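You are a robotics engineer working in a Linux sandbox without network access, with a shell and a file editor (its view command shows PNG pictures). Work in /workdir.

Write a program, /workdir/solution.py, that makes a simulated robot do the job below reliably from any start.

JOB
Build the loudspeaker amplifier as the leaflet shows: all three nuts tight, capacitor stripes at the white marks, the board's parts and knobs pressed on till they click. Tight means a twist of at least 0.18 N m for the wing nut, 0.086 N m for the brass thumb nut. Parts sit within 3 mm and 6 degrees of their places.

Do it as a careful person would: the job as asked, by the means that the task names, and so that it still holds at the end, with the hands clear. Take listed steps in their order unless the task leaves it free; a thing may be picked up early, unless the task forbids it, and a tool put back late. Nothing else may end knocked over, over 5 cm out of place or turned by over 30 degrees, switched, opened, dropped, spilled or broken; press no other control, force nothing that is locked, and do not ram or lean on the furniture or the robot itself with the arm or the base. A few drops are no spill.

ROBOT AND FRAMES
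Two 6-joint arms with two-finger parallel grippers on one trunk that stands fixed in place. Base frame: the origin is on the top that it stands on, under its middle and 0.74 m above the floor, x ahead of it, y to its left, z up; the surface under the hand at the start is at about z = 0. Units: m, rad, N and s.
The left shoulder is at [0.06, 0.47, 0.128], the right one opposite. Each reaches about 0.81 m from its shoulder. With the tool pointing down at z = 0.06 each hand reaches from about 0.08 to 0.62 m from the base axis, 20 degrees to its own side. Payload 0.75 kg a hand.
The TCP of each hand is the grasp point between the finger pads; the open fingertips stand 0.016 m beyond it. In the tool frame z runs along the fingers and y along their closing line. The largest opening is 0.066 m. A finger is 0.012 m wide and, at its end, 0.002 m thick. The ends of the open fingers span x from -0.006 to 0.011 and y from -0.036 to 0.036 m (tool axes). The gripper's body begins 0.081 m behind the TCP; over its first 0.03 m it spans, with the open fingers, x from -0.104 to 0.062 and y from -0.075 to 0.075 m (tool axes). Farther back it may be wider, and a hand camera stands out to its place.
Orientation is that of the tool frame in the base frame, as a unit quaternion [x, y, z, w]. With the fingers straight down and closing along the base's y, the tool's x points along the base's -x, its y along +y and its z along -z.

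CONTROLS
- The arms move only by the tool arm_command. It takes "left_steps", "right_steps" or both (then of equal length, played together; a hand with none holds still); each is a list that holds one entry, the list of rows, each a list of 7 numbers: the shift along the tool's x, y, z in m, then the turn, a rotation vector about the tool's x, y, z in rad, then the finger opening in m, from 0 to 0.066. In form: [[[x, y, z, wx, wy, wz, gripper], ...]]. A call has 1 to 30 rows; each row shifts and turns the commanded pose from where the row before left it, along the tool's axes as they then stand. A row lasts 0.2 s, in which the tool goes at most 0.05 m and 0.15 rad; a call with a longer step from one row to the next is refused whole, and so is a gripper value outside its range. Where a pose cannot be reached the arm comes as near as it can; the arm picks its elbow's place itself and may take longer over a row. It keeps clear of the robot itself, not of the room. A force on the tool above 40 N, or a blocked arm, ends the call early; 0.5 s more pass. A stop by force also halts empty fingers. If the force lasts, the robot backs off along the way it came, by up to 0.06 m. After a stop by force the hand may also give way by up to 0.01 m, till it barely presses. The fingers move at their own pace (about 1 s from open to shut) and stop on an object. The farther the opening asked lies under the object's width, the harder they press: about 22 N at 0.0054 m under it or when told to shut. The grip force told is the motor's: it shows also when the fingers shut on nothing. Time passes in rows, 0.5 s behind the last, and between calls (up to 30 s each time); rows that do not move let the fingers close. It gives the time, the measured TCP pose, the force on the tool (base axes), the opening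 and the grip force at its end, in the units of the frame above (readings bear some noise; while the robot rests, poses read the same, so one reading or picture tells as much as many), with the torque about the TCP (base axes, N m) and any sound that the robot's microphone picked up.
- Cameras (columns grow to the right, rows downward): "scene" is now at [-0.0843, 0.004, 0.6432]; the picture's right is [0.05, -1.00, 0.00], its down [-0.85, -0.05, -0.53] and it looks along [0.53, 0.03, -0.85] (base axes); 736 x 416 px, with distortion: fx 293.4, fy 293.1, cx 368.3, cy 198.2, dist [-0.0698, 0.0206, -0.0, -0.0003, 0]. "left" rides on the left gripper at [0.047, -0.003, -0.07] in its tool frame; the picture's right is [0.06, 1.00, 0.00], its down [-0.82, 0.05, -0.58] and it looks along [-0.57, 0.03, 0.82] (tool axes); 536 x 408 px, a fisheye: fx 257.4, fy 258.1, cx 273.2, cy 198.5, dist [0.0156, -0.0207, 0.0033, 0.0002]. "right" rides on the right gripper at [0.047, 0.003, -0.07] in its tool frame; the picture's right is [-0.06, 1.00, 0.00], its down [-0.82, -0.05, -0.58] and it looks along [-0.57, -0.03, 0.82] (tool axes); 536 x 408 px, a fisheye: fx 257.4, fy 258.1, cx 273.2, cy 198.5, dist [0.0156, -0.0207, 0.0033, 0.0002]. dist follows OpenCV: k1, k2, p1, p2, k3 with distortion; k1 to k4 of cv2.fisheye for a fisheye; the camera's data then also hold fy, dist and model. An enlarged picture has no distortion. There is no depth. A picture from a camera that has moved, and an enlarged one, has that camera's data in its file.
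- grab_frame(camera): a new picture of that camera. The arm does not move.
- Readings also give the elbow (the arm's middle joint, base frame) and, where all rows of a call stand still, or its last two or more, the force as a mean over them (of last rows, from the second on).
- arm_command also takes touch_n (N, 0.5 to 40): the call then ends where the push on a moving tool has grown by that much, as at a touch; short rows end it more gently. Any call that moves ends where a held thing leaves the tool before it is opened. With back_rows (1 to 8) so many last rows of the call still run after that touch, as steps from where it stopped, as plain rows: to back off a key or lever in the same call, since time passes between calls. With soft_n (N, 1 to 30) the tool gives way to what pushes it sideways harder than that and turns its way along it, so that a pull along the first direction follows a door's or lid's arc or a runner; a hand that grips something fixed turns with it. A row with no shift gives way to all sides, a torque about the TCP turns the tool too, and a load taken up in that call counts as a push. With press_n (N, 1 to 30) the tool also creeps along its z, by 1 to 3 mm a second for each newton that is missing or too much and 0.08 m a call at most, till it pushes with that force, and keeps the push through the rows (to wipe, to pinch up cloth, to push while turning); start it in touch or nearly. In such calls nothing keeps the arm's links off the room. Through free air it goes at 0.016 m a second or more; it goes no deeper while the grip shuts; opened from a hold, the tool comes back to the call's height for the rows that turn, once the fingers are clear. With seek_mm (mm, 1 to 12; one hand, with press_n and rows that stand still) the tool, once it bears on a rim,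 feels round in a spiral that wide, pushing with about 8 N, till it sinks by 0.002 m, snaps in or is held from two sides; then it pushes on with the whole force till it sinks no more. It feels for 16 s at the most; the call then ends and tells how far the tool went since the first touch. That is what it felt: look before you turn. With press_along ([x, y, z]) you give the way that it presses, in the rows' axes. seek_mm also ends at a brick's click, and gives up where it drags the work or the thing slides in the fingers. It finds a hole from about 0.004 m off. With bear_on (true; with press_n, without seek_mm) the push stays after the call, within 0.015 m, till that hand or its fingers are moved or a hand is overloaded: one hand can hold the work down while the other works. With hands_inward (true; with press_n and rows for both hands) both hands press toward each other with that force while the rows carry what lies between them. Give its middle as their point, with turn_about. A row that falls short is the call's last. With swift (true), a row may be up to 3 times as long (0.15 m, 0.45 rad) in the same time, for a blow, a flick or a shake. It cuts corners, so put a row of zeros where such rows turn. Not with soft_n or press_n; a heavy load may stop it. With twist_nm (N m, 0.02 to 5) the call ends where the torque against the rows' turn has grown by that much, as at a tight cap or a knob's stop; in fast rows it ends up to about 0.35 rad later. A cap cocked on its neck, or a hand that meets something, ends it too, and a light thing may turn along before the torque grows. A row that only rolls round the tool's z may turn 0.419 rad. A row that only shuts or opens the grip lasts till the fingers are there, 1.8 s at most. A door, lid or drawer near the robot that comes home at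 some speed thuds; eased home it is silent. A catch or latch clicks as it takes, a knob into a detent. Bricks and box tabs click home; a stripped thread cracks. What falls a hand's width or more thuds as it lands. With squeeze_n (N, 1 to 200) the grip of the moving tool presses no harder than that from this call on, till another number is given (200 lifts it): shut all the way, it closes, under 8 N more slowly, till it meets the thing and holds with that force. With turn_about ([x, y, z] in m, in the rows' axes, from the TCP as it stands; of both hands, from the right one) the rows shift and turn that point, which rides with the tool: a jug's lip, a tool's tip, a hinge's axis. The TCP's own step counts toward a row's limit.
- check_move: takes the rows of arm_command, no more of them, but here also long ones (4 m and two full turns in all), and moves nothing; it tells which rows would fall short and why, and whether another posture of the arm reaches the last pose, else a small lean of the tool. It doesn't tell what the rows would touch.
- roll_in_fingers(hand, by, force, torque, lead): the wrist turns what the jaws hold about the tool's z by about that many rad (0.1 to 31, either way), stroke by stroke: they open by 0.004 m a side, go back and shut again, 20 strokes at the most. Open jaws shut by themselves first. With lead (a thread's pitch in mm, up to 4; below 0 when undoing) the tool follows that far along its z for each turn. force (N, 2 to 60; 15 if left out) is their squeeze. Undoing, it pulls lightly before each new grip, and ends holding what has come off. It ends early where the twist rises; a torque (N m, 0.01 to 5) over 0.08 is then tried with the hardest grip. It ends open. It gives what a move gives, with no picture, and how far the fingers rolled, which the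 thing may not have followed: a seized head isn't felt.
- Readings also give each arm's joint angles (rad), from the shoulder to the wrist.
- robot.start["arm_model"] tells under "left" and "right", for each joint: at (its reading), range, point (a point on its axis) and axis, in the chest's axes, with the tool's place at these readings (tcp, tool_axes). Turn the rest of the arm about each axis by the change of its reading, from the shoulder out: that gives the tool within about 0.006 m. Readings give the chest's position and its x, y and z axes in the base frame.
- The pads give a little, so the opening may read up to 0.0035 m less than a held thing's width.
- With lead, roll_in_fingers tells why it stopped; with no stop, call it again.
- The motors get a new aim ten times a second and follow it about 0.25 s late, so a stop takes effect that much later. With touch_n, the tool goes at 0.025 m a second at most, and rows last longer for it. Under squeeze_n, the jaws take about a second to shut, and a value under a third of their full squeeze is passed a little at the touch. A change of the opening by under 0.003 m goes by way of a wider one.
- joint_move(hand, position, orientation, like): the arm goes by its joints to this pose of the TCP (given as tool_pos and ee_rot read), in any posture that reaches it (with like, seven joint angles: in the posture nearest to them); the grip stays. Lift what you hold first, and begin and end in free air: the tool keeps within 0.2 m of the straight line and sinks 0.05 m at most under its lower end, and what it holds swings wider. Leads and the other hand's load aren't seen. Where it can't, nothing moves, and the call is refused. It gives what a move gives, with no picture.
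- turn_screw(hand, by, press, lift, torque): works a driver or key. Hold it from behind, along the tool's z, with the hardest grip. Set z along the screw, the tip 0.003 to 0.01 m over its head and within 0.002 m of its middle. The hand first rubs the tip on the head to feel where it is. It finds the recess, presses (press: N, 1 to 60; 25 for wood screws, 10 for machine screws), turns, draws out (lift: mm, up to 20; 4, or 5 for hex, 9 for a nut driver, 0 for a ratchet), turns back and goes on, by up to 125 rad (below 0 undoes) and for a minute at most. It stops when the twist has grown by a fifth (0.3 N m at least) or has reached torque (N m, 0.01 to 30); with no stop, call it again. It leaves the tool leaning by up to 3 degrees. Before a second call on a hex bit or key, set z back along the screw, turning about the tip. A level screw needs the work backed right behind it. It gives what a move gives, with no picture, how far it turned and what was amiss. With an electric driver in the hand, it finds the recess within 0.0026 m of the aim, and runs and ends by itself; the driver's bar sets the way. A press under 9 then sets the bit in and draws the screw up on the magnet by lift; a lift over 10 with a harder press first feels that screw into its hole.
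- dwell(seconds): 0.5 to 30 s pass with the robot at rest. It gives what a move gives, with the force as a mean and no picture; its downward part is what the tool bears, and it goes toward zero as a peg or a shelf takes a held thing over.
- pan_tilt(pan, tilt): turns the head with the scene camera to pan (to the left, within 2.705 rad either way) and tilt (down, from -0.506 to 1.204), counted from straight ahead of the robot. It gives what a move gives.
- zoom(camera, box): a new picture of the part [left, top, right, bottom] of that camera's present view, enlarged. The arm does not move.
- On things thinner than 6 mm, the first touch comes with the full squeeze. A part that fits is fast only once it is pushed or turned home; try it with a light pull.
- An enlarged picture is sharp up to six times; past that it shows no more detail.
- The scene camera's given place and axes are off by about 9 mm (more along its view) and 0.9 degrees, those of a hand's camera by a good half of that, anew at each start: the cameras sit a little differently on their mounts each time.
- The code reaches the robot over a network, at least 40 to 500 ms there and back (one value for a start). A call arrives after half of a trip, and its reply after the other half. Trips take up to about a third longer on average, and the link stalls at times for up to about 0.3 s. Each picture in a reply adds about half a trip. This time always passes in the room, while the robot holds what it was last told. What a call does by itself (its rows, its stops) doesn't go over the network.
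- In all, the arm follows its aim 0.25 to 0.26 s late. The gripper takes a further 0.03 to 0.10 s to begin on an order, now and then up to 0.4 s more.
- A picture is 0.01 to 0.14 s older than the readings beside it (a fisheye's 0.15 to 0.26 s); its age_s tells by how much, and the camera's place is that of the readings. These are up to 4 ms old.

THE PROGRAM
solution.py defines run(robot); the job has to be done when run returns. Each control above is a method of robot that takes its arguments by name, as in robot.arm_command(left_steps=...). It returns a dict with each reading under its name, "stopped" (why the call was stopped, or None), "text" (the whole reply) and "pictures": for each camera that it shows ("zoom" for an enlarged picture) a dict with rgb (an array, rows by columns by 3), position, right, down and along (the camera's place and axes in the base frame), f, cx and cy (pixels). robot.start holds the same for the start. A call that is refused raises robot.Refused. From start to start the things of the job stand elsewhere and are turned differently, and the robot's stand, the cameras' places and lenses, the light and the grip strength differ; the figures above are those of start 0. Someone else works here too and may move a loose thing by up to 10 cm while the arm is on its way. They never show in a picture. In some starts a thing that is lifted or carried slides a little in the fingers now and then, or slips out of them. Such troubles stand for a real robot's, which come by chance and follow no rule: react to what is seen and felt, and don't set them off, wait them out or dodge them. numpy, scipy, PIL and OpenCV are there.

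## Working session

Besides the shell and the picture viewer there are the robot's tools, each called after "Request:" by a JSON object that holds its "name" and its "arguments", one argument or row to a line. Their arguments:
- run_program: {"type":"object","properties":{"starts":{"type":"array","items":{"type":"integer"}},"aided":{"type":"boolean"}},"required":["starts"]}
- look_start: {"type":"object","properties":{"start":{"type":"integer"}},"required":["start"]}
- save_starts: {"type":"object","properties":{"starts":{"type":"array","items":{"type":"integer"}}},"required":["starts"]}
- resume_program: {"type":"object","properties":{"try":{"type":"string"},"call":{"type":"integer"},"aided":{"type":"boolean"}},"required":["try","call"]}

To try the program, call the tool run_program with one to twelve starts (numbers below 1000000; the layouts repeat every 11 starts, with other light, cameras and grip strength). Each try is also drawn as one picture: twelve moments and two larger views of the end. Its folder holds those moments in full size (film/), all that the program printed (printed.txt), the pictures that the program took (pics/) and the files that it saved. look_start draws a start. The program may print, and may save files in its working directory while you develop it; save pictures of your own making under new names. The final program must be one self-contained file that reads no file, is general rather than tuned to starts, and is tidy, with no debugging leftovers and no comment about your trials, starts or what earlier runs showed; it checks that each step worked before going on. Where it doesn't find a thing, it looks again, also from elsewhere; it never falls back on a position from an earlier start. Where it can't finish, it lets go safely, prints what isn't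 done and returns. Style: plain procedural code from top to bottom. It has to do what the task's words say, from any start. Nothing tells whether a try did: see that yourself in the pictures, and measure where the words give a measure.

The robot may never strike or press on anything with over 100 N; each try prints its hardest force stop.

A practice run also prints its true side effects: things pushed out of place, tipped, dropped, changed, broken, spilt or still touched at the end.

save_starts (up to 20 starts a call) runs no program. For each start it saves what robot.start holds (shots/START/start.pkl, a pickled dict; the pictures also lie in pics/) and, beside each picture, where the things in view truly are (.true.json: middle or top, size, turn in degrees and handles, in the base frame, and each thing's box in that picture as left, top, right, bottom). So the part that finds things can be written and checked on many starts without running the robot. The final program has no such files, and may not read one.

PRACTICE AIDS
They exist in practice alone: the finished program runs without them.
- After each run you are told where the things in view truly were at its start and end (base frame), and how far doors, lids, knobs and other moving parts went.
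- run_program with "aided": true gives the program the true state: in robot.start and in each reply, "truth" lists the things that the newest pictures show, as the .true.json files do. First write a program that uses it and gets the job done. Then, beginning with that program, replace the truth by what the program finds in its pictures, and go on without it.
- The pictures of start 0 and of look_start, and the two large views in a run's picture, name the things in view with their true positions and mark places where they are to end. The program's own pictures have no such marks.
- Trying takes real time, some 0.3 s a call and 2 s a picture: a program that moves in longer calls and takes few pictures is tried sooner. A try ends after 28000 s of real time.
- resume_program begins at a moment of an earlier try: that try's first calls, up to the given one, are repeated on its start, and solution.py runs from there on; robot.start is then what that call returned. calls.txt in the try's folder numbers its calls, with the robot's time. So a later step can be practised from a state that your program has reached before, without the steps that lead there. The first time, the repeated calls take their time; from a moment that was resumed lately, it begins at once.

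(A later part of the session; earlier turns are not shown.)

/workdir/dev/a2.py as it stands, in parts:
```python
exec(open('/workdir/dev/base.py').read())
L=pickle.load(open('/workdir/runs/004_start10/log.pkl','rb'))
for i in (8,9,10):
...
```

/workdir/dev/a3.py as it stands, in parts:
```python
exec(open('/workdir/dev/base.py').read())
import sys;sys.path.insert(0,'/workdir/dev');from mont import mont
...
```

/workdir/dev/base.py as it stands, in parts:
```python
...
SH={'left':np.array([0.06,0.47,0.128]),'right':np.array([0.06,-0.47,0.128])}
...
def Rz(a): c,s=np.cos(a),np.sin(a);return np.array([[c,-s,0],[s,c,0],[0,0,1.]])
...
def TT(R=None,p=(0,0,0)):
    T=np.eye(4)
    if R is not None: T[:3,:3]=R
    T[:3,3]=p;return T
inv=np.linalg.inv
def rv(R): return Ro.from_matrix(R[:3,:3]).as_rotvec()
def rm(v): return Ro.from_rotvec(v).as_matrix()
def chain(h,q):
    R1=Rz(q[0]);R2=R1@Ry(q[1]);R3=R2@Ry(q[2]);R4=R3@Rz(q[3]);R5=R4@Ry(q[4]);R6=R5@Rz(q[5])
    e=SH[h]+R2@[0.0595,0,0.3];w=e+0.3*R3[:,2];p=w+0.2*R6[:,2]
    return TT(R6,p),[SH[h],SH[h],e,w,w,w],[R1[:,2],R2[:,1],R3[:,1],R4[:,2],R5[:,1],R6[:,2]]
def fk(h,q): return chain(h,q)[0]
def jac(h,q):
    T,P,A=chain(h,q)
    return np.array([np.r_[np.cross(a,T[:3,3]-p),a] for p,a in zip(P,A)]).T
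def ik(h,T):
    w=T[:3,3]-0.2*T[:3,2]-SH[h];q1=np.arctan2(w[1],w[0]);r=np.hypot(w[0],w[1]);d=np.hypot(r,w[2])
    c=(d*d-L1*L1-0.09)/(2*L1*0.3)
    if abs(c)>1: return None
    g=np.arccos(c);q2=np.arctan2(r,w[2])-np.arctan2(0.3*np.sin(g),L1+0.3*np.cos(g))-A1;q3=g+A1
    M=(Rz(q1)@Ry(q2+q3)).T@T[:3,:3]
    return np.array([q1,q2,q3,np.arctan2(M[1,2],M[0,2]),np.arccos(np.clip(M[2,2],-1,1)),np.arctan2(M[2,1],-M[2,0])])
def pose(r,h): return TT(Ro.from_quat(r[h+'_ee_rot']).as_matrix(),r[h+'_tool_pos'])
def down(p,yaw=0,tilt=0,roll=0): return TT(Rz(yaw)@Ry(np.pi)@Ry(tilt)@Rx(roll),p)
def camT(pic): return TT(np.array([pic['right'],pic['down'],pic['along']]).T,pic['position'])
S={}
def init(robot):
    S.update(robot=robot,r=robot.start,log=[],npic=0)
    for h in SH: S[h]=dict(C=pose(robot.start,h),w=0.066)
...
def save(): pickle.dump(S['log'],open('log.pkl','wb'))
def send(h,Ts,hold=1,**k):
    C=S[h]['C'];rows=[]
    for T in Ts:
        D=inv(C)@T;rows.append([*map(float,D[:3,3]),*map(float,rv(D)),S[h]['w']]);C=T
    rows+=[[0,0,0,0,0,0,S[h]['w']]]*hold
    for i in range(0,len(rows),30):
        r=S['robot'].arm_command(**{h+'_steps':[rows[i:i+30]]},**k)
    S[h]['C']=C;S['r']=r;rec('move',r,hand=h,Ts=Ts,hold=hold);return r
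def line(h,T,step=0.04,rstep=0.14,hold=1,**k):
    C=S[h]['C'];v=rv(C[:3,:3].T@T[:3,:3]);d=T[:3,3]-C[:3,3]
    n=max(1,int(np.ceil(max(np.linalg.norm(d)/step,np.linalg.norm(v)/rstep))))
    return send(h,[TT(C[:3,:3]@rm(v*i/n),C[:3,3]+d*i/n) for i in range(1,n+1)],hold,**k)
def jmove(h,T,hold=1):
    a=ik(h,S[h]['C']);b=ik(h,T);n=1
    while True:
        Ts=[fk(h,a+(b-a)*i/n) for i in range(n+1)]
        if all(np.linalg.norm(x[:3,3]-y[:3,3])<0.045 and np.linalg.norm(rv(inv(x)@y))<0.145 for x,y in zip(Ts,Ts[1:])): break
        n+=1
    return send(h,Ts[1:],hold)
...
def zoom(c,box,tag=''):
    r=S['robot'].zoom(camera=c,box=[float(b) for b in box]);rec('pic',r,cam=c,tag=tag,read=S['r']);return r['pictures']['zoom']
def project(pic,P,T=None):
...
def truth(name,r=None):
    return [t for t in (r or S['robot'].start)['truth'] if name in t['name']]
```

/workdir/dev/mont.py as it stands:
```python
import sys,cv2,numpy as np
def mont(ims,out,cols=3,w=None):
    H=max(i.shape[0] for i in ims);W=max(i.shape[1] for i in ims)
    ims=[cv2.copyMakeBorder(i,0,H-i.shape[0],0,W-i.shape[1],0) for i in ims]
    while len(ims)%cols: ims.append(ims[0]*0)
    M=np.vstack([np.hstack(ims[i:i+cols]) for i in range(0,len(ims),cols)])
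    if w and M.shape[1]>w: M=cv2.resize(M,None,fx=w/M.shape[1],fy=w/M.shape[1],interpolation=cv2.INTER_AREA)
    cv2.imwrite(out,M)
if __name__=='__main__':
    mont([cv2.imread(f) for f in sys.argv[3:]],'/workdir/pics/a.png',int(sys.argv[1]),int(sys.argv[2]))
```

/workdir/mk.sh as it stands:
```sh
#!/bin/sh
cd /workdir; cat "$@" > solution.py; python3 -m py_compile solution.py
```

View /workdir/pics/a.png

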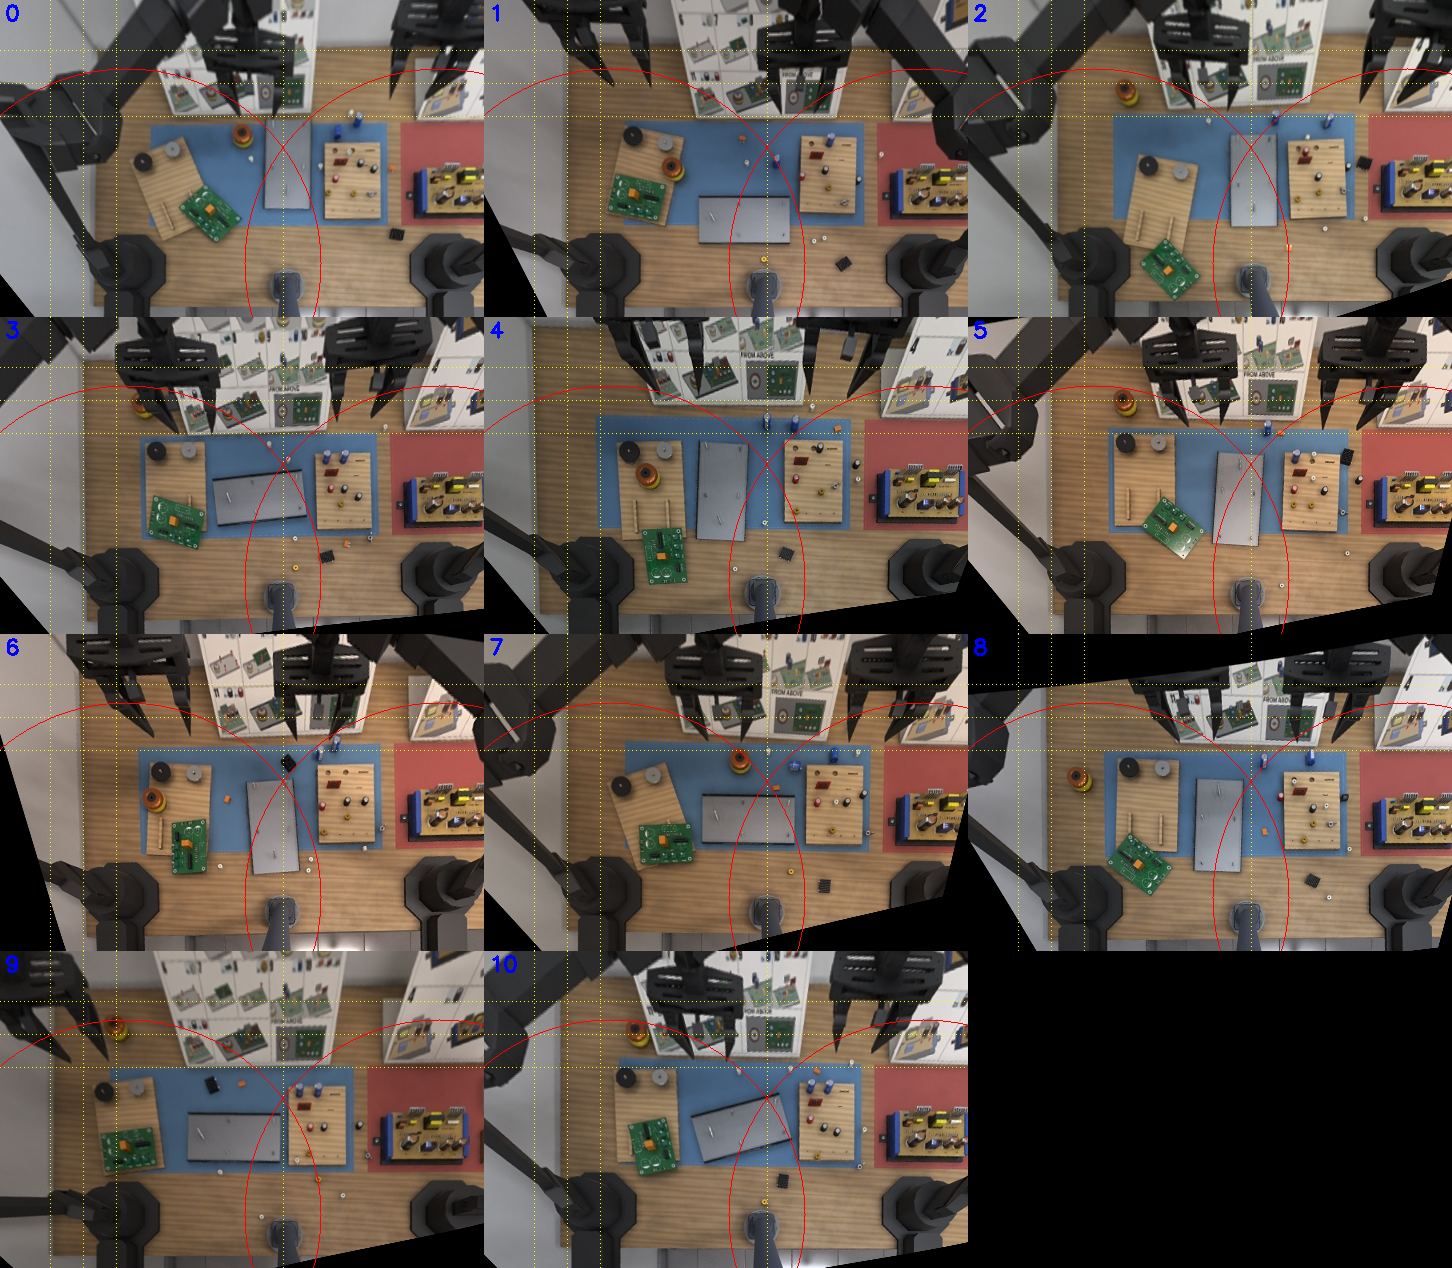

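```bash
cd /workdir
cat > dev/a4.py <<'E'
exec(open('/workdir/dev/base.py').read())
L=pickle.load(open('/workdir/runs/004_start10/log.pkl','rb'))
P={e['tag']:e for e in L if e['kind']=='pic'}
pic=P['b0']['pics']['zoom']
c=(np.array([[145,80],[1363,146],[1319,1042],[92,973]],float)+0.5)/4-0.5+[80,140]
m=np.array([[75,-55],[-75,-55],[-75,55],[75,55]],float)
s=9
H=cv2.getPerspectiveTransform(np.float32(np.c_[(m[:,0]+80)*s,(60-m[:,1])*s]),np.float32(c))
im=cv2.warpPerspective(pic['rgb'][:,:,::-1].copy(),H,(160*s,120*s),flags=cv2.WARP_INVERSE_MAP|cv2.INTER_CUBIC)
g=im.min(2).astype(np.float32)
n,lab,st,ce=cv2.connectedComponentsWithStats((g<110).astype(np.uint8))
for i in range(n):
    if 200<st[i,4]<3000 and abs(st[i,2]-st[i,3])<5: print((ce[i,0]/s-80).round(2),(60-ce[i,1]/s).round(2),(2*np.sqrt(st[i,4]/np.pi)/s).round(2))
for x in range(-70,80,10): im[::6,(x+80)*s]=(0,255,255);cv2.putText(im,str(x),((x+80)*s,15),0,0.5,(0,0,255),1)
for y in range(-50,60,10): im[(60-y)*s,::6]=(0,255,255);cv2.putText(im,str(y),(0,(60-y)*s),0,0.5,(0,0,255),1)
cv2.imwrite('/workdir/pics/a.png',im)
E
python3 dev/a4.py
```

```text
66.13 46.41 5.1
-66.09 46.14 5.03
24.81 42.34 3.22
-0.65 42.28 3.23
-48.97 33.4 2.47
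-39.01 30.14 2.46
-49.01 26.78 2.46
-49.02 4.31 2.43
-39.02 1.04 2.4
-49.01 -2.31 2.41
34.88 -2.83 1.92
66.27 -46.12 5.06
-66.2 -46.24 4.88
```

View /workdir/pics/a.png

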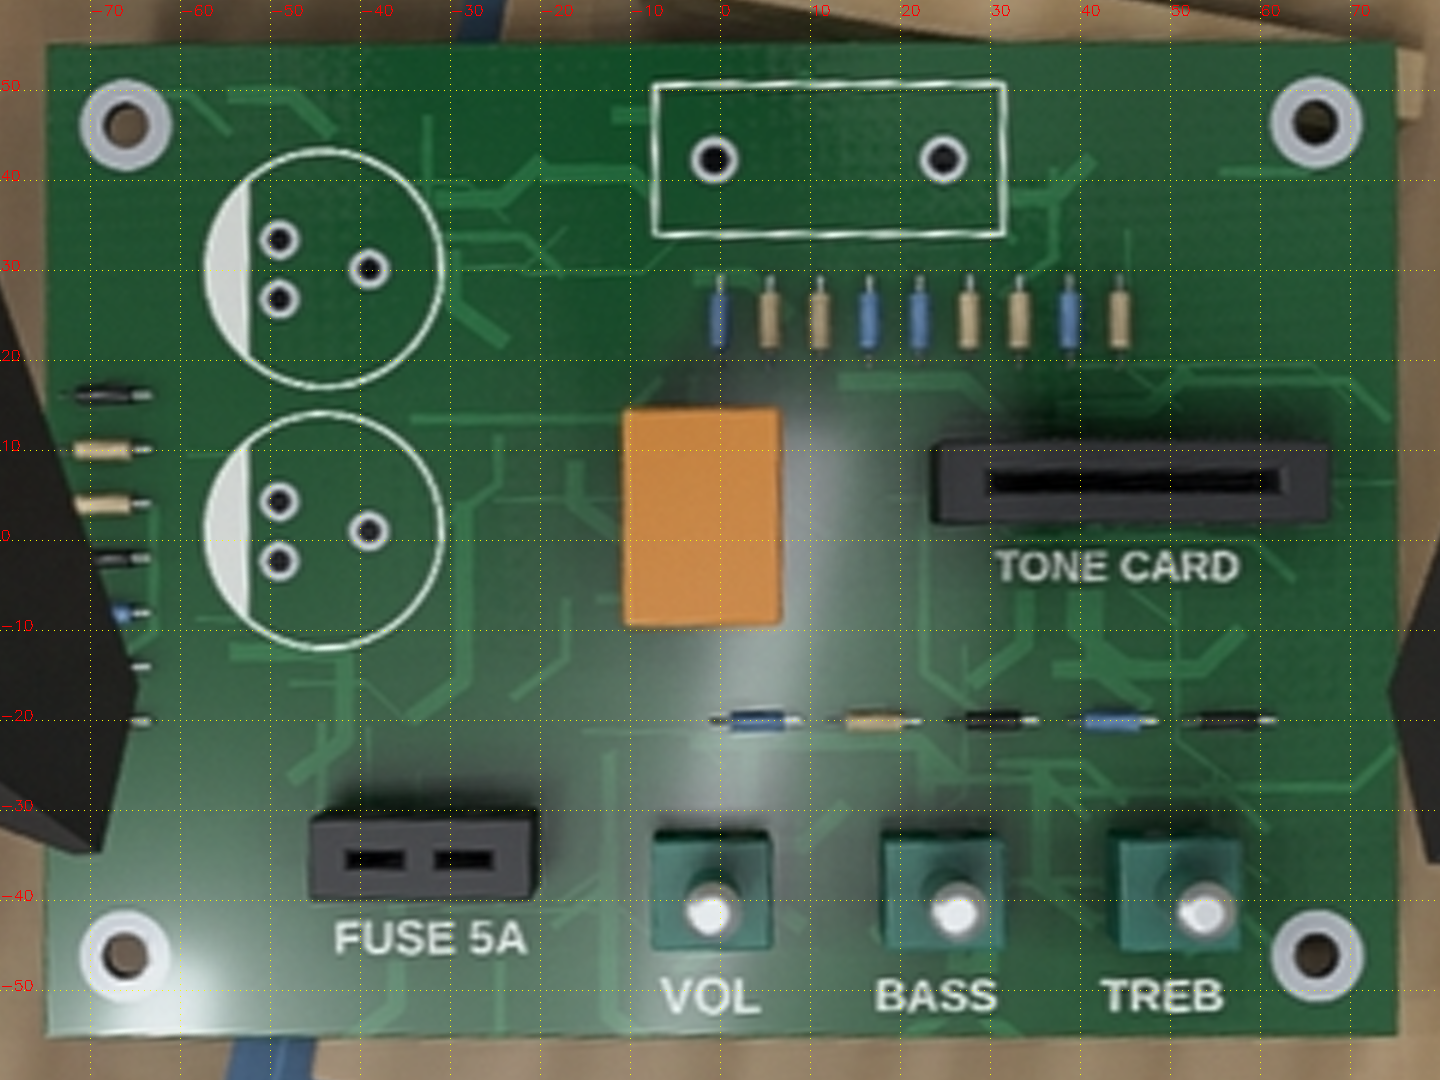

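```bash
cd /workdir
cat > dev/boardpnp.py <<'E'
from scipy.optimize import least_squares
RINGS=[(sx*66,sy*46,2.5,5.0) for sx in(-1,1) for sy in(-1,1)]+[(12+s*12.7,42,1.6,2.6) for s in(-1,1)]+[(-44+dx,y+dy,1.2,2.25) for y in(30,1) for dx,dy in((5,0),(-5,3.3),(-5,-3.3))]
def rect(pic,Tc,x0,x1,y0,y1,s,z=0):
    X,Y=np.meshgrid(np.arange(x0,x1+1e-9,1/s),np.arange(y0,y1+1e-9,1/s))
    uv=project(pic,np.c_[X.ravel(),Y.ravel(),0*X.ravel()+z]/1000,Tc).reshape(*X.shape,2).astype(np.float32)
    return cv2.remap(pic['rgb'],uv[...,0],uv[...,1],cv2.INTER_LINEAR),uv
def pnp(pic,Tc,P,uv):
    f=lambda x:(project(pic,P,TT(rm(x[3:]),x[:3])@Tc)-uv).ravel()
    o=least_squares(f,np.zeros(6),loss='soft_l1',f_scale=0.5,x_scale=[.001]*3+[.01]*3)
    return TT(rm(o.x[3:]),o.x[:3])@Tc,np.sqrt(np.mean(o.fun**2))
def rings(pic,Tc):
    for it in range(3):
        P=[];U=[]
        for x,y,a,b in RINGS:
            s=6;m=b+1;w=m+2
            im,uv=rect(pic,Tc,x-w,x+w,y-w,y+w,s)
            g=np.arange(-m,m+1e-9,1/s);r=np.hypot(*np.meshgrid(g,g));t=cv2.GaussianBlur(((r>a)&(r<b)).astype(np.float32),(0,0),1.5)
            c=cv2.matchTemplate(im.min(2).astype(np.float32),t,cv2.TM_CCOEFF_NORMED)
            j,i=np.unravel_index(c.argmax(),c.shape)
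            if c.max()<0.8 or min(i,j)<1 or max(i,j)>len(c)-2: continue
            dx=i+0.5*(c[j,i-1]-c[j,i+1])/(c[j,i-1]-2*c[j,i]+c[j,i+1]);dy=j+0.5*(c[j-1,i]-c[j+1,i])/(c[j-1,i]-2*c[j,i]+c[j+1,i])
            P.append([x/1000,y/1000,0]);U.append(project(pic,[(x-w+dx/s-g[0]-(g[-1]+g[0])/2*0+((g[-1]+g[0])/2)*0)/1000,(y-w+dy/s-g[0])/1000,0],Tc)[0])
        if len(P)<6: return None,len(P),9
        Tc,e=pnp(pic,Tc,np.array(P),np.array(U))
    return Tc,len(P),e
sift=cv2.SIFT_create(contrastThreshold=0.02)
def setref(pic,Tc):
    global K0,D0
    im,_=rect(pic,Tc,-75,75,-55,55,3);k,D0=sift.detectAndCompute(cv2.cvtColor(im,cv2.COLOR_RGB2GRAY),None);K0=np.array([a.pt for a in k])/3-[75,55]
def board_cam(pic,Tc):
    im,uv=rect(pic,Tc,-130,130,-110,110,3);k,D=sift.detectAndCompute(cv2.cvtColor(im,cv2.COLOR_RGB2GRAY),None)
    if D is None or len(k)<5: return None,0,9
    M=[a for a,b in cv2.BFMatcher().knnMatch(D0,D,2) if a.distance<0.8*b.distance]
    if len(M)<8: return None,0,9
    A=np.array([K0[a.queryIdx] for a in M]);B=np.array([k[a.trainIdx].pt for a in M])
    H,inl=cv2.findHomography(A,B,cv2.RANSAC,3)
    if H is None or inl.sum()<8: return None,0,9
    inl=inl.ravel()>0;B=B[inl]/3-[130,110]
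    Tc,_=pnp(pic,Tc,np.c_[A[inl],0*A[inl,0]]/1000,project(pic,np.c_[B,0*B[:,0]]/1000,Tc))
    return rings(pic,Tc)
E
cat > dev/a5.py <<'E'
exec(open('/workdir/dev/base.py').read());exec(open('/workdir/dev/boardpnp.py').read())
L=pickle.load(open('/workdir/runs/004_start10/log.pkl','rb'))
P={e['tag']:e for e in L if e['kind']=='pic'}
pic=P['b0']['pics']['zoom'];B=TT(Rz(np.radians(13)),[0.234,0.313,0.020])
c=(np.array([[145,80],[1363,146],[1319,1042],[92,973]],float)+0.5)/4-0.5+[80,140]
m=np.array([[75,-55,0],[-75,-55,0],[-75,55,0],[75,55,0]])/1000
Tc,e=pnp(pic,inv(B)@camT(pic),m,c);Tc,n,e=rings(pic,Tc);setref(pic,Tc)
pickle.dump((K0,D0),open('/workdir/dev/boardref.pkl','wb'))
out=[]
for t,E in P.items():
    pic=E['pics']['zoom'];Tc,n,e=board_cam(pic,inv(B)@camT(pic))
    if Tc is None: continue
    W=B@Tc;Cr=camT(pic);T=pose(E['read'],'left');q=ik('left',T)
    print('%-5s n%2d e%.2f'%(t,n,e),'dp',((W-Cr)[:3,3]*1000).round(1),'dr',np.degrees(rv(W@inv(Cr))).round(2),'q',q.round(2))
    if E['cam']=='left': out.append((W,Cr,T,q,n))
pickle.dump(out,open('/workdir/dev/cal10.pkl','wb'))
E
python3 dev/a5.py
```

```text
board n12 e0.09 dp [-12.   -4.6   2.7] dr [-1.55  0.1   0.55] q [ 0.17 -0.03  1.54 -0.04  1.65  0.18]
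b0    n11 e0.08 dp [-4.1 -4.   3.2] dr [ 0.36 -1.65  0.23] q [-0.3  -0.64  2.53 -0.64  1.   -1.81]
bz    n 8 e0.08 dp [-2.7 -3.7  3.2] dr [ 0.28 -1.33  0.26] q [-0.3  -0.64  2.53 -0.64  1.   -1.81]
b1    n11 e0.08 dp [-5.3 -5.7  2.1] dr [ 0.33 -1.56 -0.02] q [-0.38 -0.63  2.41 -0.47  1.14 -1.77]
b2    n11 e0.10 dp [ 0.6  6.9 -2.7] dr [ 0.13 -1.45 -0.04] q [ 0.48 -0.54  2.65 -0.5   1.26  2.36]
b3    n 9 e0.10 dp [-3.5 -4.1  3.2] dr [ 0.1  -1.64  0.01] q [-0.06 -0.68  2.48 -0.51  1.26 -1.9 ]
b4    n12 e0.08 dp [ 0.2 -4.   4. ] dr [ 0.32 -1.42 -0.03] q [-0.03 -0.5   2.29 -0.51  1.29 -2.32]
b5    n12 e0.09 dp [-3.4  7.3 -4.7] dr [-0.05 -1.68 -0.12] q [ 0.8  -0.69  2.57 -0.38  1.59  1.9 ]
b6    n12 e0.07 dp [-7.8 -4.   0.7] dr [-0.06 -1.7  -0.01] q [-0.26 -0.89  2.41 -0.48  1.45 -1.37]
b7    n12 e0.08 dp [-5.1 -5.2  2.6] dr [ 0.22 -1.63  0.04] q [-0.27 -0.69  2.45 -0.51  1.24 -1.77]
b8    n11 e0.07 dp [-8.2 -2.9 -1.1] dr [-0.05 -1.65 -0.03] q [-0.2  -1.11  2.49 -0.49  1.57 -0.95]
b9    n12 e0.07 dp [-4.3  7.3 -4.7] dr [-0.02 -1.67 -0.05] q [ 0.7  -0.66  2.52 -0.41  1.59  1.68]
b10   n12 e0.06 dp [-8.5  0.3 -0.3] dr [-0.39 -1.54 -0.08] q [-0.21 -0.51  2.1  -0.44  1.77 -0.53]
b12   n12 e0.07 dp [-3.   0.6  7. ] dr [ 0.56 -1.69  0.92] q [ 1.08 -1.13  2.7  -1.02  1.8  -1.72]
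b13   n 7 e0.02 dp [-5.3 -0.9  5.3] dr [ 0.26 -1.81  0.85] q [ 0.56 -0.52  2.37 -0.89  1.84 -1.25]
b14   n12 e0.06 dp [-9.3  1.2 -0. ] dr [-0.11 -1.91  0.64] q [ 0.48 -0.41  2.3  -0.67  1.91 -0.11]
b15   n10 e0.06 dp [ 2.6 -4.2 -0.9] dr [-0.51 -0.89 -0.48] q [-0.35  0.16  1.58 -0.18  1.67 -3.03]
b16   n 9 e0.05 dp [ 0.9 -0.8  4.1] dr [-0.   -1.64  0.39] q [ 0.3  -0.01  1.9  -0.72  1.74 -2.17]
b17   n 9 e0.06 dp [ 3.6 -2.2 -0.9] dr [-0.53 -1.15 -0.33] q [-0.11  0.12  1.66 -0.31  1.71 -3.06]
b18   n12 e0.09 dp [-0.7 -0.3  5.1] dr [-0.2  -1.62  0.98] q [ 0.2   0.32  1.83 -0.87  2.01 -1.64]
b19   n11 e0.08 dp [-2.8 -0.4  5.6] dr [-0.11 -1.73  0.92] q [ 0.22  0.13  2.03 -0.85  1.92 -1.37]
b20   n 7 e0.05 dp [ 0.3 -2.2  3.9] dr [-0.76 -1.43  0.87] q [-0.03  0.55  1.35 -0.83  2.19 -2.07]
b21   n11 e0.08 dp [-2.5  1.8  5.4] dr [ 0.04 -1.55  1.33] q [ 0.26  0.31  1.96 -1.03  2.05 -1.31]
b22   n11 e0.08 dp [-3.4 -4.8  3.5] dr [-0.65 -1.3   0.17] q [-0.3   0.18  1.44 -0.61  2.04 -1.82]
b25   n11 e0.06 dp [-8.4 -0.1  1.2] dr [-0.3  -1.85  0.68] q [ 0.28 -0.69  2.42 -0.75  1.99 -0.48]
b26   n12 e0.06 dp [-9.6  2.5 -0.8] dr [-0.4  -1.97  0.76] q [ 0.48 -0.47  2.3  -0.64  2.16  0.05]
b27   n 8 e0.07 dp [-6.3 -1.2  4. ] dr [-0.43 -1.92  0.61] q [ 0.29 -0.62  2.4  -0.72  2.06 -1.06]
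b28   n10 e0.11 dp [-10.2   1.    2.5] dr [-0.47 -2.13  0.67] q [ 0.38 -0.34  2.4  -0.47  2.05 -0.34]
b29   n11 e0.06 dp [-9.3  3.1  0.4] dr [-0.55 -1.93  0.5 ] q [ 0.44 -0.37  2.43 -0.4   2.05  0.14]
b31   n 8 e0.09 dp [-3.7 -7.7  0.7] dr [-0.29 -1.44 -0.18] q [-0.53 -0.08  2.02 -0.39  1.66 -2.31]
b32   n 9 e0.10 dp [ 2.8 -4.8 -0.4] dr [-0.39 -1.18 -0.24] q [-0.22 -0.28  2.23 -0.36  1.54 -2.94]
b35   n 6 e0.05 dp [ 2.9 -2.6 -3.6] dr [-1.01 -1.18  0.1 ] q [-0.22  0.25  1.96 -0.42  1.67 -3.06]
```

```bash
cd /workdir; cat > dev/a6.py <<'E'
exec(open('/workdir/dev/base.py').read())
from scipy.optimize import least_squares
D=[d for d in pickle.load(open('/workdir/dev/cal10.pkl','rb')) if d[4]>=9]
h='left'
X=np.mean([inv(d[2])@d[1] for d in D],0);print(X, np.std([(inv(d[2])@d[1])[:3,3] for d in D],0)*1000)
def grav(h,q):
    T,P,A=chain(h,q);w=P[3];e=P[2];s=P[0]
    M=[(1,0.79,s+0.7*(e-s)),(2,0.32,e+0.35*(w-e)),(3,0.41,e+0.85*(w-e)),(4,0.115,w+0.047*T[:3,2]),(5,0.42+0.1,(T@[-0.034,0,-0.105,1])[:3]),(5,0.18,(T@[0,0,-0.05,1])[:3])]
    return np.array([sum(np.cross(c-P[i],[0,0,-9.81*m])@A[i] for j,m,c in M if j>=i) for i in range(6)])
G=[grav(h,d[3]) for d in D]
print(np.min(G,0),np.max(G,0))
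def fit(use):
    def f(x):
        r=[]
        for (W,Cr,T,q,n),g in zip(D,G):
            dq=x[12:18]*use[0]+x[18:24]*g*use[1]+x[24:30]*np.tanh(g/0.02)*use[2]
            E=inv(TT(rm(x[3:6]),x[:3]+[0.234,0.313,0.02])@TT(None,[-.234,-.313,-.02])@W)@fk(h,q+dq)@inv(T)@Cr@TT(rm(x[9:12]),x[6:9])
            r+=[*E[:3,3]*1000/0.3,*np.degrees(rv(E))/0.1]
        return np.r_[r,x[:3]/0.0005,x[3:5]/0.0002,x[5]/0.005,x[6:9]/0.005,x[9:12]/0.01,x[12:30]/0.03]
    o=least_squares(f,np.zeros(30));r=o.fun[:len(D)*6].reshape(-1,6)*([.3]*3+[.1]*3)
    sd=np.sqrt(np.diag(inv(o.jac.T@o.jac)))
    print(use,'rms',r.std(0).round(2));x=o.x
    print(' board',x[:3]*1000,np.degrees(x[3:6]).round(2),'cam',(x[6:9]*1000).round(2),np.degrees(x[9:12]).round(2))
    for n,i in(('off',12),('comp',18),('play',24)): print(' ',n,np.degrees(x[i:i+6]).round(2),'+-',np.degrees(sd[i:i+6]).round(2))
    return r
fit([1,0,0]);fit([1,1,0]);r=fit([1,1,1]);print(r.round(2))
E
python3 dev/a6.py
```

```text
[[ 0.0596 -0.8171 -0.5735  0.0473]
 [ 0.9982  0.0486  0.0346 -0.0028]
 [-0.0004 -0.5745  0.8185 -0.0701]
 [ 0.      0.      0.      1.    ]] [0.2352 0.1618 0.2051]
[ 0.     -1.5219  2.2911  0.1181 -0.6    -0.1059] [0.     5.6418 3.933  0.5703 0.2403 0.1328]
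[1, 0, 0] rms [0.39 0.53 0.56 0.25 0.15 0.13]
 board [ 2.4393 -1.4516 -0.5925] [-0.01  0.05 -0.74] cam [ 3.28 -4.45 -4.24] [-0.27 -0.23  0.13]
  off [-0.16  0.07  0.36 -0.29 -1.28  1.26] +- [0.11 0.03 0.05 0.02 0.05 0.54]
  comp [0. 0. 0. 0. 0. 0.] +- [1.72 1.72 1.72 1.72 1.72 1.72]
  play [0. 0. 0. 0. 0. 0.] +- [1.72 1.72 1.72 1.72 1.72 1.72]
[1, 1, 0] rms [0.35 0.43 0.26 0.13 0.16 0.07]
 board [ 2.8674 -1.6262  0.2093] [ 0.    0.02 -0.95] cam [ 3.16 -4.05 -4.97] [-0.23 -0.11  0.12]
  off [-0.44  0.2  -0.28  0.45 -1.52  1.26] +- [0.12 0.04 0.13 0.06 0.06 0.54]
  comp [ 0.   -0.03  0.16 -2.25 -0.57 -1.11] +- [1.72 0.01 0.03 0.17 0.08 0.3 ]
  play [0. 0. 0. 0. 0. 0.] +- [1.72 1.72 1.72 1.72 1.72 1.72]
[1, 1, 1] rms [0.35 0.43 0.25 0.13 0.15 0.07]
 board [ 2.8499 -1.6104  0.2965] [-0.    0.02 -0.95] cam [ 3.17 -4.04 -4.98] [-0.23 -0.12  0.12]
  off [-0.44  0.21 -0.13  0.22 -1.5   1.24] +- [0.12 0.04 1.22 1.22 0.06 0.54]
  comp [ 0.   -0.02  0.16 -2.25 -0.59 -0.39] +- [1.72 0.01 0.03 0.17 0.11 0.67]
  play [-0.   -0.03 -0.13  0.22  0.01 -0.06] +- [1.72 0.03 1.22 1.22 0.03 0.05]
[[ 0.3  -0.28 -0.14 -0.03  0.09 -0.07]
 [ 0.28  0.84  0.04  0.14 -0.07  0.02]
 [-0.26  0.22 -0.19  0.05  0.09 -0.11]
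 [-0.03 -0.94  0.06 -0.36  0.07 -0.05]
 [-0.02  0.18  0.55 -0.01  0.1  -0.02]
 [-0.18  0.07 -0.43  0.27  0.08  0.06]
 [-0.7  -0.03 -0.03 -0.04  0.11 -0.  ]
 [-0.11  0.09 -0.06  0.05  0.09  0.01]
 [ 0.01  0.3  -0.45  0.01 -0.06 -0.12]
 [-0.06  0.04  0.18  0.04  0.08  0.09]
 [ 0.77  0.24  0.07  0.03 -0.3  -0.04]
 [ 0.17 -0.5   0.42 -0.27 -0.11 -0.16]
 [ 0.14 -0.61  0.22 -0.08 -0.15 -0.02]
 [ 0.09 -0.07 -0.27 -0.05 -0.17  0.01]
 [ 0.04 -0.46  0.21 -0.02  0.09 -0.05]
 [ 0.36 -0.13  0.02 -0.11 -0.05 -0.02]
 [ 0.02  0.07  0.15 -0.01 -0.03  0.04]
 [-0.33  0.14  0.08  0.02  0.03 -0.01]
 [ 0.03  0.03 -0.23  0.03 -0.12  0.03]
 [ 0.53  0.81 -0.04  0.26 -0.07  0.12]
 [-0.04 -0.19 -0.21  0.13 -0.28 -0.05]
 [-0.13 -0.13  0.27 -0.02 -0.13  0.02]
 [-1.03  0.96 -0.3   0.08  0.44  0.09]
 [ 0.22 -0.42  0.26  0.01  0.2   0.07]
 [-0.09 -0.18 -0.14 -0.12  0.08  0.15]]
```

```bash
cd /workdir
python3 - <<'E'
s=open('/workdir/dev/base.py').read()
s=s.replace("    S[h]['C']=C;S['r']=r;","        if r['stopped']: C=pose(r,h);print('STOP',r['stopped'][:100]);break\n    S[h]['C']=C;S['r']=r;")
open('/workdir/dev/base.py','w').write(s)
E
cat > dev/e3.py <<'E'
def run(robot):
    init(robot);t0=time.time()
    line('left',down([0.33,0.35,0.2],-0.4));line('right',down([0.35,-0.4,0.25]))
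    b=np.array(truth('board')[0]['centre'])
    rng=np.random.default_rng(int(b[0]*1000))
    Ts=[]
    while len(Ts)<14:
        R=down([0,0,0],rng.uniform(-3.1,3.1),rng.uniform(-0.05,0.05),rng.uniform(-0.05,0.05))[:3,:3]
        cam=b+np.r_[rng.uniform(-.02,.02,2),0]-R@np.array([-0.45,0,0.89])*rng.uniform(0.16,0.2)
        T=TT(R,cam-R@[0.047,0,-0.07]);q=ik('left',T)
        if q is not None and abs(q[5])<2.8 and np.hypot(*(T[:2,3]-SH['left'][:2]))>0.22 and T[1,3]<0.43: Ts.append(T)
    for i,T in enumerate(Ts):
        jmove('left',T,hold=3);zoom('left',[273-130,198-130,273+130,198+130],'b%d'%i)
        q=ik('left',T)
        if i<4:
            for sg in (1,-1):
                send('left',[fk('left',q+sg*0.03)]*3+[T],hold=3);zoom('left',[273-130,198-130,273+130,198+130],'c%d%+d'%(i,sg))
    line('left',down([0.33,0.35,0.2],-0.4))
    for h,p in(('left',[0.3,0.06,0.12]),('right',[0.3,-0.25,0.12])):
        sg=1 if h=='left' else -1
        T=down(p,-sg*0.9);jmove(h,T,hold=3);q=ik(h,T)
        for k in range(30):
            amp=[0.002,0.005,0.012][k%3]
            q=q+rng.normal(size=6)*amp+0.2*(ik(h,T)-q)
            send(h,[fk(h,q)],hold=2);S['log'][-1]['tag']='id'
        jmove(h,down([0.33,0.35*sg,0.2],-0.4*sg))
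    save();print(t0%1000,time.time()%1000)
E
./mk.sh dev/base.py dev/e3.py
```

```text
(no output)
```

Request:
{"name": "run_program", "arguments": {
  "starts": [1,10,21],
  "aided": true
}}

```text
start 1: the program ran to its end; ended at 190 s after 116 calls; force stops 0; side effects: none; picture: runs/005_start1/film.png
truly, at the start (base frame, m): amplifier chassis middle [0.202, 0.058, 0.028], turned -90.0 degrees; rubber pad middle [0.442, 0.38, 0.022], turned -102.0 degrees; ring transformer middle [0.343, 0.262, 0.023], turned -5.0 degrees; clamp disc middle [0.422, 0.286, 0.022], turned -102.0 degrees; green amplifier board middle [0.263, 0.37, 0.029], turned -102.0 degrees; white spacer middle [0.14, -0.149, 0.006], turned 107.0 degrees; white spacer middle [0.149, -0.179, 0.006], turned 82.0 degrees; white spacer middle [0.401, -0.352, 0.006], turned 174.0 degrees; white spacer middle [0.374, 0.051, 0.006], turned -20.0 degrees; wing nut middle [0.25, -0.236, 0.023], turned -67.0 degrees; brass thumb nut middle [0.085, 0.0, 0.007], turned 147.0 degrees; blue filter capacitor middle [0.368, -0.037, 0.018], turned 150.0 degrees; brass thumb nut middle [0.292, -0.19, 0.021], turned -92.0 degrees; blue filter capacitor middle [0.427, -0.194, 0.026], turned -92.0 degrees; black heat sink middle [0.071, -0.24, 0.007], turned 126.0 degrees; red tone card middle [0.383, -0.153, 0.025], turned -92.0 degrees
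truly, at the end (base frame, m): amplifier chassis middle [0.202, 0.058, 0.028], turned -90.0 degrees; rubber pad middle [0.442, 0.38, 0.022], turned -102.0 degrees; ring transformer middle [0.343, 0.262, 0.023], turned -5.0 degrees; clamp disc middle [0.422, 0.286, 0.022], turned -102.0 degrees; green amplifier board middle [0.263, 0.37, 0.029], turned -102.0 degrees; white spacer middle [0.14, -0.149, 0.006], turned 107.0 degrees; white spacer middle [0.149, -0.179, 0.006], turned 82.0 degrees; white spacer middle [0.401, -0.352, 0.006], turned 174.0 degrees; white spacer middle [0.374, 0.051, 0.006], turned -20.0 degrees; wing nut middle [0.25, -0.236, 0.023], turned -67.0 degrees; brass thumb nut middle [0.085, 0.0, 0.007], turned 147.0 degrees; blue filter capacitor middle [0.368, -0.037, 0.018], turned 150.0 degrees; brass thumb nut middle [0.292, -0.19, 0.021], turned -92.0 degrees; blue filter capacitor middle [0.427, -0.194, 0.026], turned -92.0 degrees; black heat sink middle [0.071, -0.24, 0.007], turned 126.0 degrees; red tone card middle [0.383, -0.153, 0.025], turned -92.0 degrees
144.62325763702393 402.5161597728729

start 10: the program ran to its end; ended at 195 s after 116 calls; force stops 0; side effects: none; picture: runs/005_start10/film.png
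truly, at the start (base frame, m): amplifier chassis middle [0.298, 0.057, 0.028], turned -74.0 degrees; rubber pad middle [0.429, 0.387, 0.022], turned -88.0 degrees; ring transformer middle [0.561, 0.357, 0.015], turned 85.0 degrees; clamp disc middle [0.432, 0.291, 0.022], turned -88.0 degrees; green amplifier board middle [0.234, 0.313, 0.029], turned 13.0 degrees; white spacer middle [0.469, 0.066, 0.006], turned 12.0 degrees; white spacer middle [0.3, -0.31, 0.006], turned 63.0 degrees; white spacer middle [0.478, -0.087, 0.006], turned -156.0 degrees; white spacer middle [0.5, -0.27, 0.006], turned 140.0 degrees; wing nut middle [0.19, -0.297, 0.009], turned 127.0 degrees; brass thumb nut middle [0.08, -0.01, 0.007], turned -119.0 degrees; blue filter capacitor middle [0.41, -0.143, 0.026], turned -90.0 degrees; brass thumb nut middle [0.212, -0.164, 0.021], turned -61.0 degrees; blue filter capacitor middle [0.41, -0.195, 0.026], turned -90.0 degrees; black heat sink middle [0.144, -0.063, 0.007], turned -6.0 degrees; red tone card middle [0.365, -0.156, 0.025], turned -90.0 degrees
truly, at the end (base frame, m): amplifier chassis middle [0.298, 0.057, 0.028], turned -74.0 degrees; rubber pad middle [0.429, 0.387, 0.022], turned -88.0 degrees; ring transformer middle [0.561, 0.357, 0.015], turned 85.0 degrees; clamp disc middle [0.432, 0.291, 0.022], turned -88.0 degrees; green amplifier board middle [0.234, 0.313, 0.029], turned 13.0 degrees; white spacer middle [0.469, 0.066, 0.006], turned 12.0 degrees; white spacer middle [0.3, -0.31, 0.006], turned 63.0 degrees; white spacer middle [0.478, -0.087, 0.006], turned -156.0 degrees; white spacer middle [0.5, -0.27, 0.006], turned 140.0 degrees; wing nut middle [0.19, -0.297, 0.009], turned 127.0 degrees; brass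 thumb nut middle [0.08, -0.01, 0.007], turned -119.0 degrees; blue filter capacitor middle [0.41, -0.143, 0.026], turned -90.0 degrees; brass thumb nut middle [0.212, -0.164, 0.021], turned -61.0 degrees; blue filter capacitor middle [0.41, -0.195, 0.026], turned -90.0 degrees; black heat sink middle [0.144, -0.063, 0.007], turned -6.0 degrees; red tone card middle [0.365, -0.156, 0.025], turned -90.0 degrees
144.45311880111694 403.6558735370636

start 21: the program ran to its end; ended at 188 s after 116 calls; force stops 0; side effects: none; picture: runs/005_start21/film.png
truly, at the start (base frame, m): amplifier chassis middle [0.298, 0.057, 0.028], turned -74.0 degrees; rubber pad middle [0.429, 0.387, 0.022], turned -88.0 degrees; ring transformer middle [0.561, 0.357, 0.015], turned 85.0 degrees; clamp disc middle [0.432, 0.291, 0.022], turned -88.0 degrees; green amplifier board middle [0.234, 0.313, 0.029], turned 13.0 degrees; white spacer middle [0.469, 0.066, 0.006], turned 12.0 degrees; white spacer middle [0.3, -0.31, 0.006], turned 63.0 degrees; white spacer middle [0.478, -0.087, 0.006], turned -156.0 degrees; white spacer middle [0.5, -0.27, 0.006], turned 140.0 degrees; wing nut middle [0.19, -0.297, 0.009], turned 127.0 degrees; brass thumb nut middle [0.08, -0.01, 0.007], turned -119.0 degrees; blue filter capacitor middle [0.41, -0.143, 0.026], turned -90.0 degrees; brass thumb nut middle [0.212, -0.164, 0.021], turned -61.0 degrees; blue filter capacitor middle [0.41, -0.195, 0.026], turned -90.0 degrees; black heat sink middle [0.144, -0.063, 0.007], turned -6.0 degrees; red tone card middle [0.365, -0.156, 0.025], turned -90.0 degrees
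truly, at the end (base frame, m): amplifier chassis middle [0.298, 0.057, 0.028], turned -74.0 degrees; rubber pad middle [0.429, 0.387, 0.022], turned -88.0 degrees; ring transformer middle [0.561, 0.357, 0.015], turned 85.0 degrees; clamp disc middle [0.432, 0.291, 0.022], turned -88.0 degrees; green amplifier board middle [0.234, 0.313, 0.029], turned 13.0 degrees; white spacer middle [0.469, 0.066, 0.006], turned 12.0 degrees; white spacer middle [0.3, -0.31, 0.006], turned 63.0 degrees; white spacer middle [0.478, -0.087, 0.006], turned -156.0 degrees; white spacer middle [0.5, -0.27, 0.006], turned 140.0 degrees; wing nut middle [0.19, -0.297, 0.009], turned 127.0 degrees; brass thumb nut middle [0.08, -0.01, 0.007], turned -119.0 degrees; blue filter capacitor middle [0.41, -0.143, 0.026], turned -90.0 degrees; brass thumb nut middle [0.212, -0.164, 0.021], turned -61.0 degrees; blue filter capacitor middle [0.41, -0.195, 0.026], turned -90.0 degrees; black heat sink middle [0.144, -0.063, 0.007], turned -6.0 degrees; red tone card middle [0.365, -0.156, 0.025], turned -90.0 degrees
145.46592807769775 401.96301198005676
```

```bash
cd /workdir; tail -n3 runs/00[567]*/printed.txt
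```

```text
==> runs/005_start1/printed.txt <==
144.62325763702393 402.5161597728729

==> runs/005_start10/printed.txt <==
144.45311880111694 403.6558735370636

==> runs/005_start21/printed.txt <==
145.46592807769775 401.96301198005676
```

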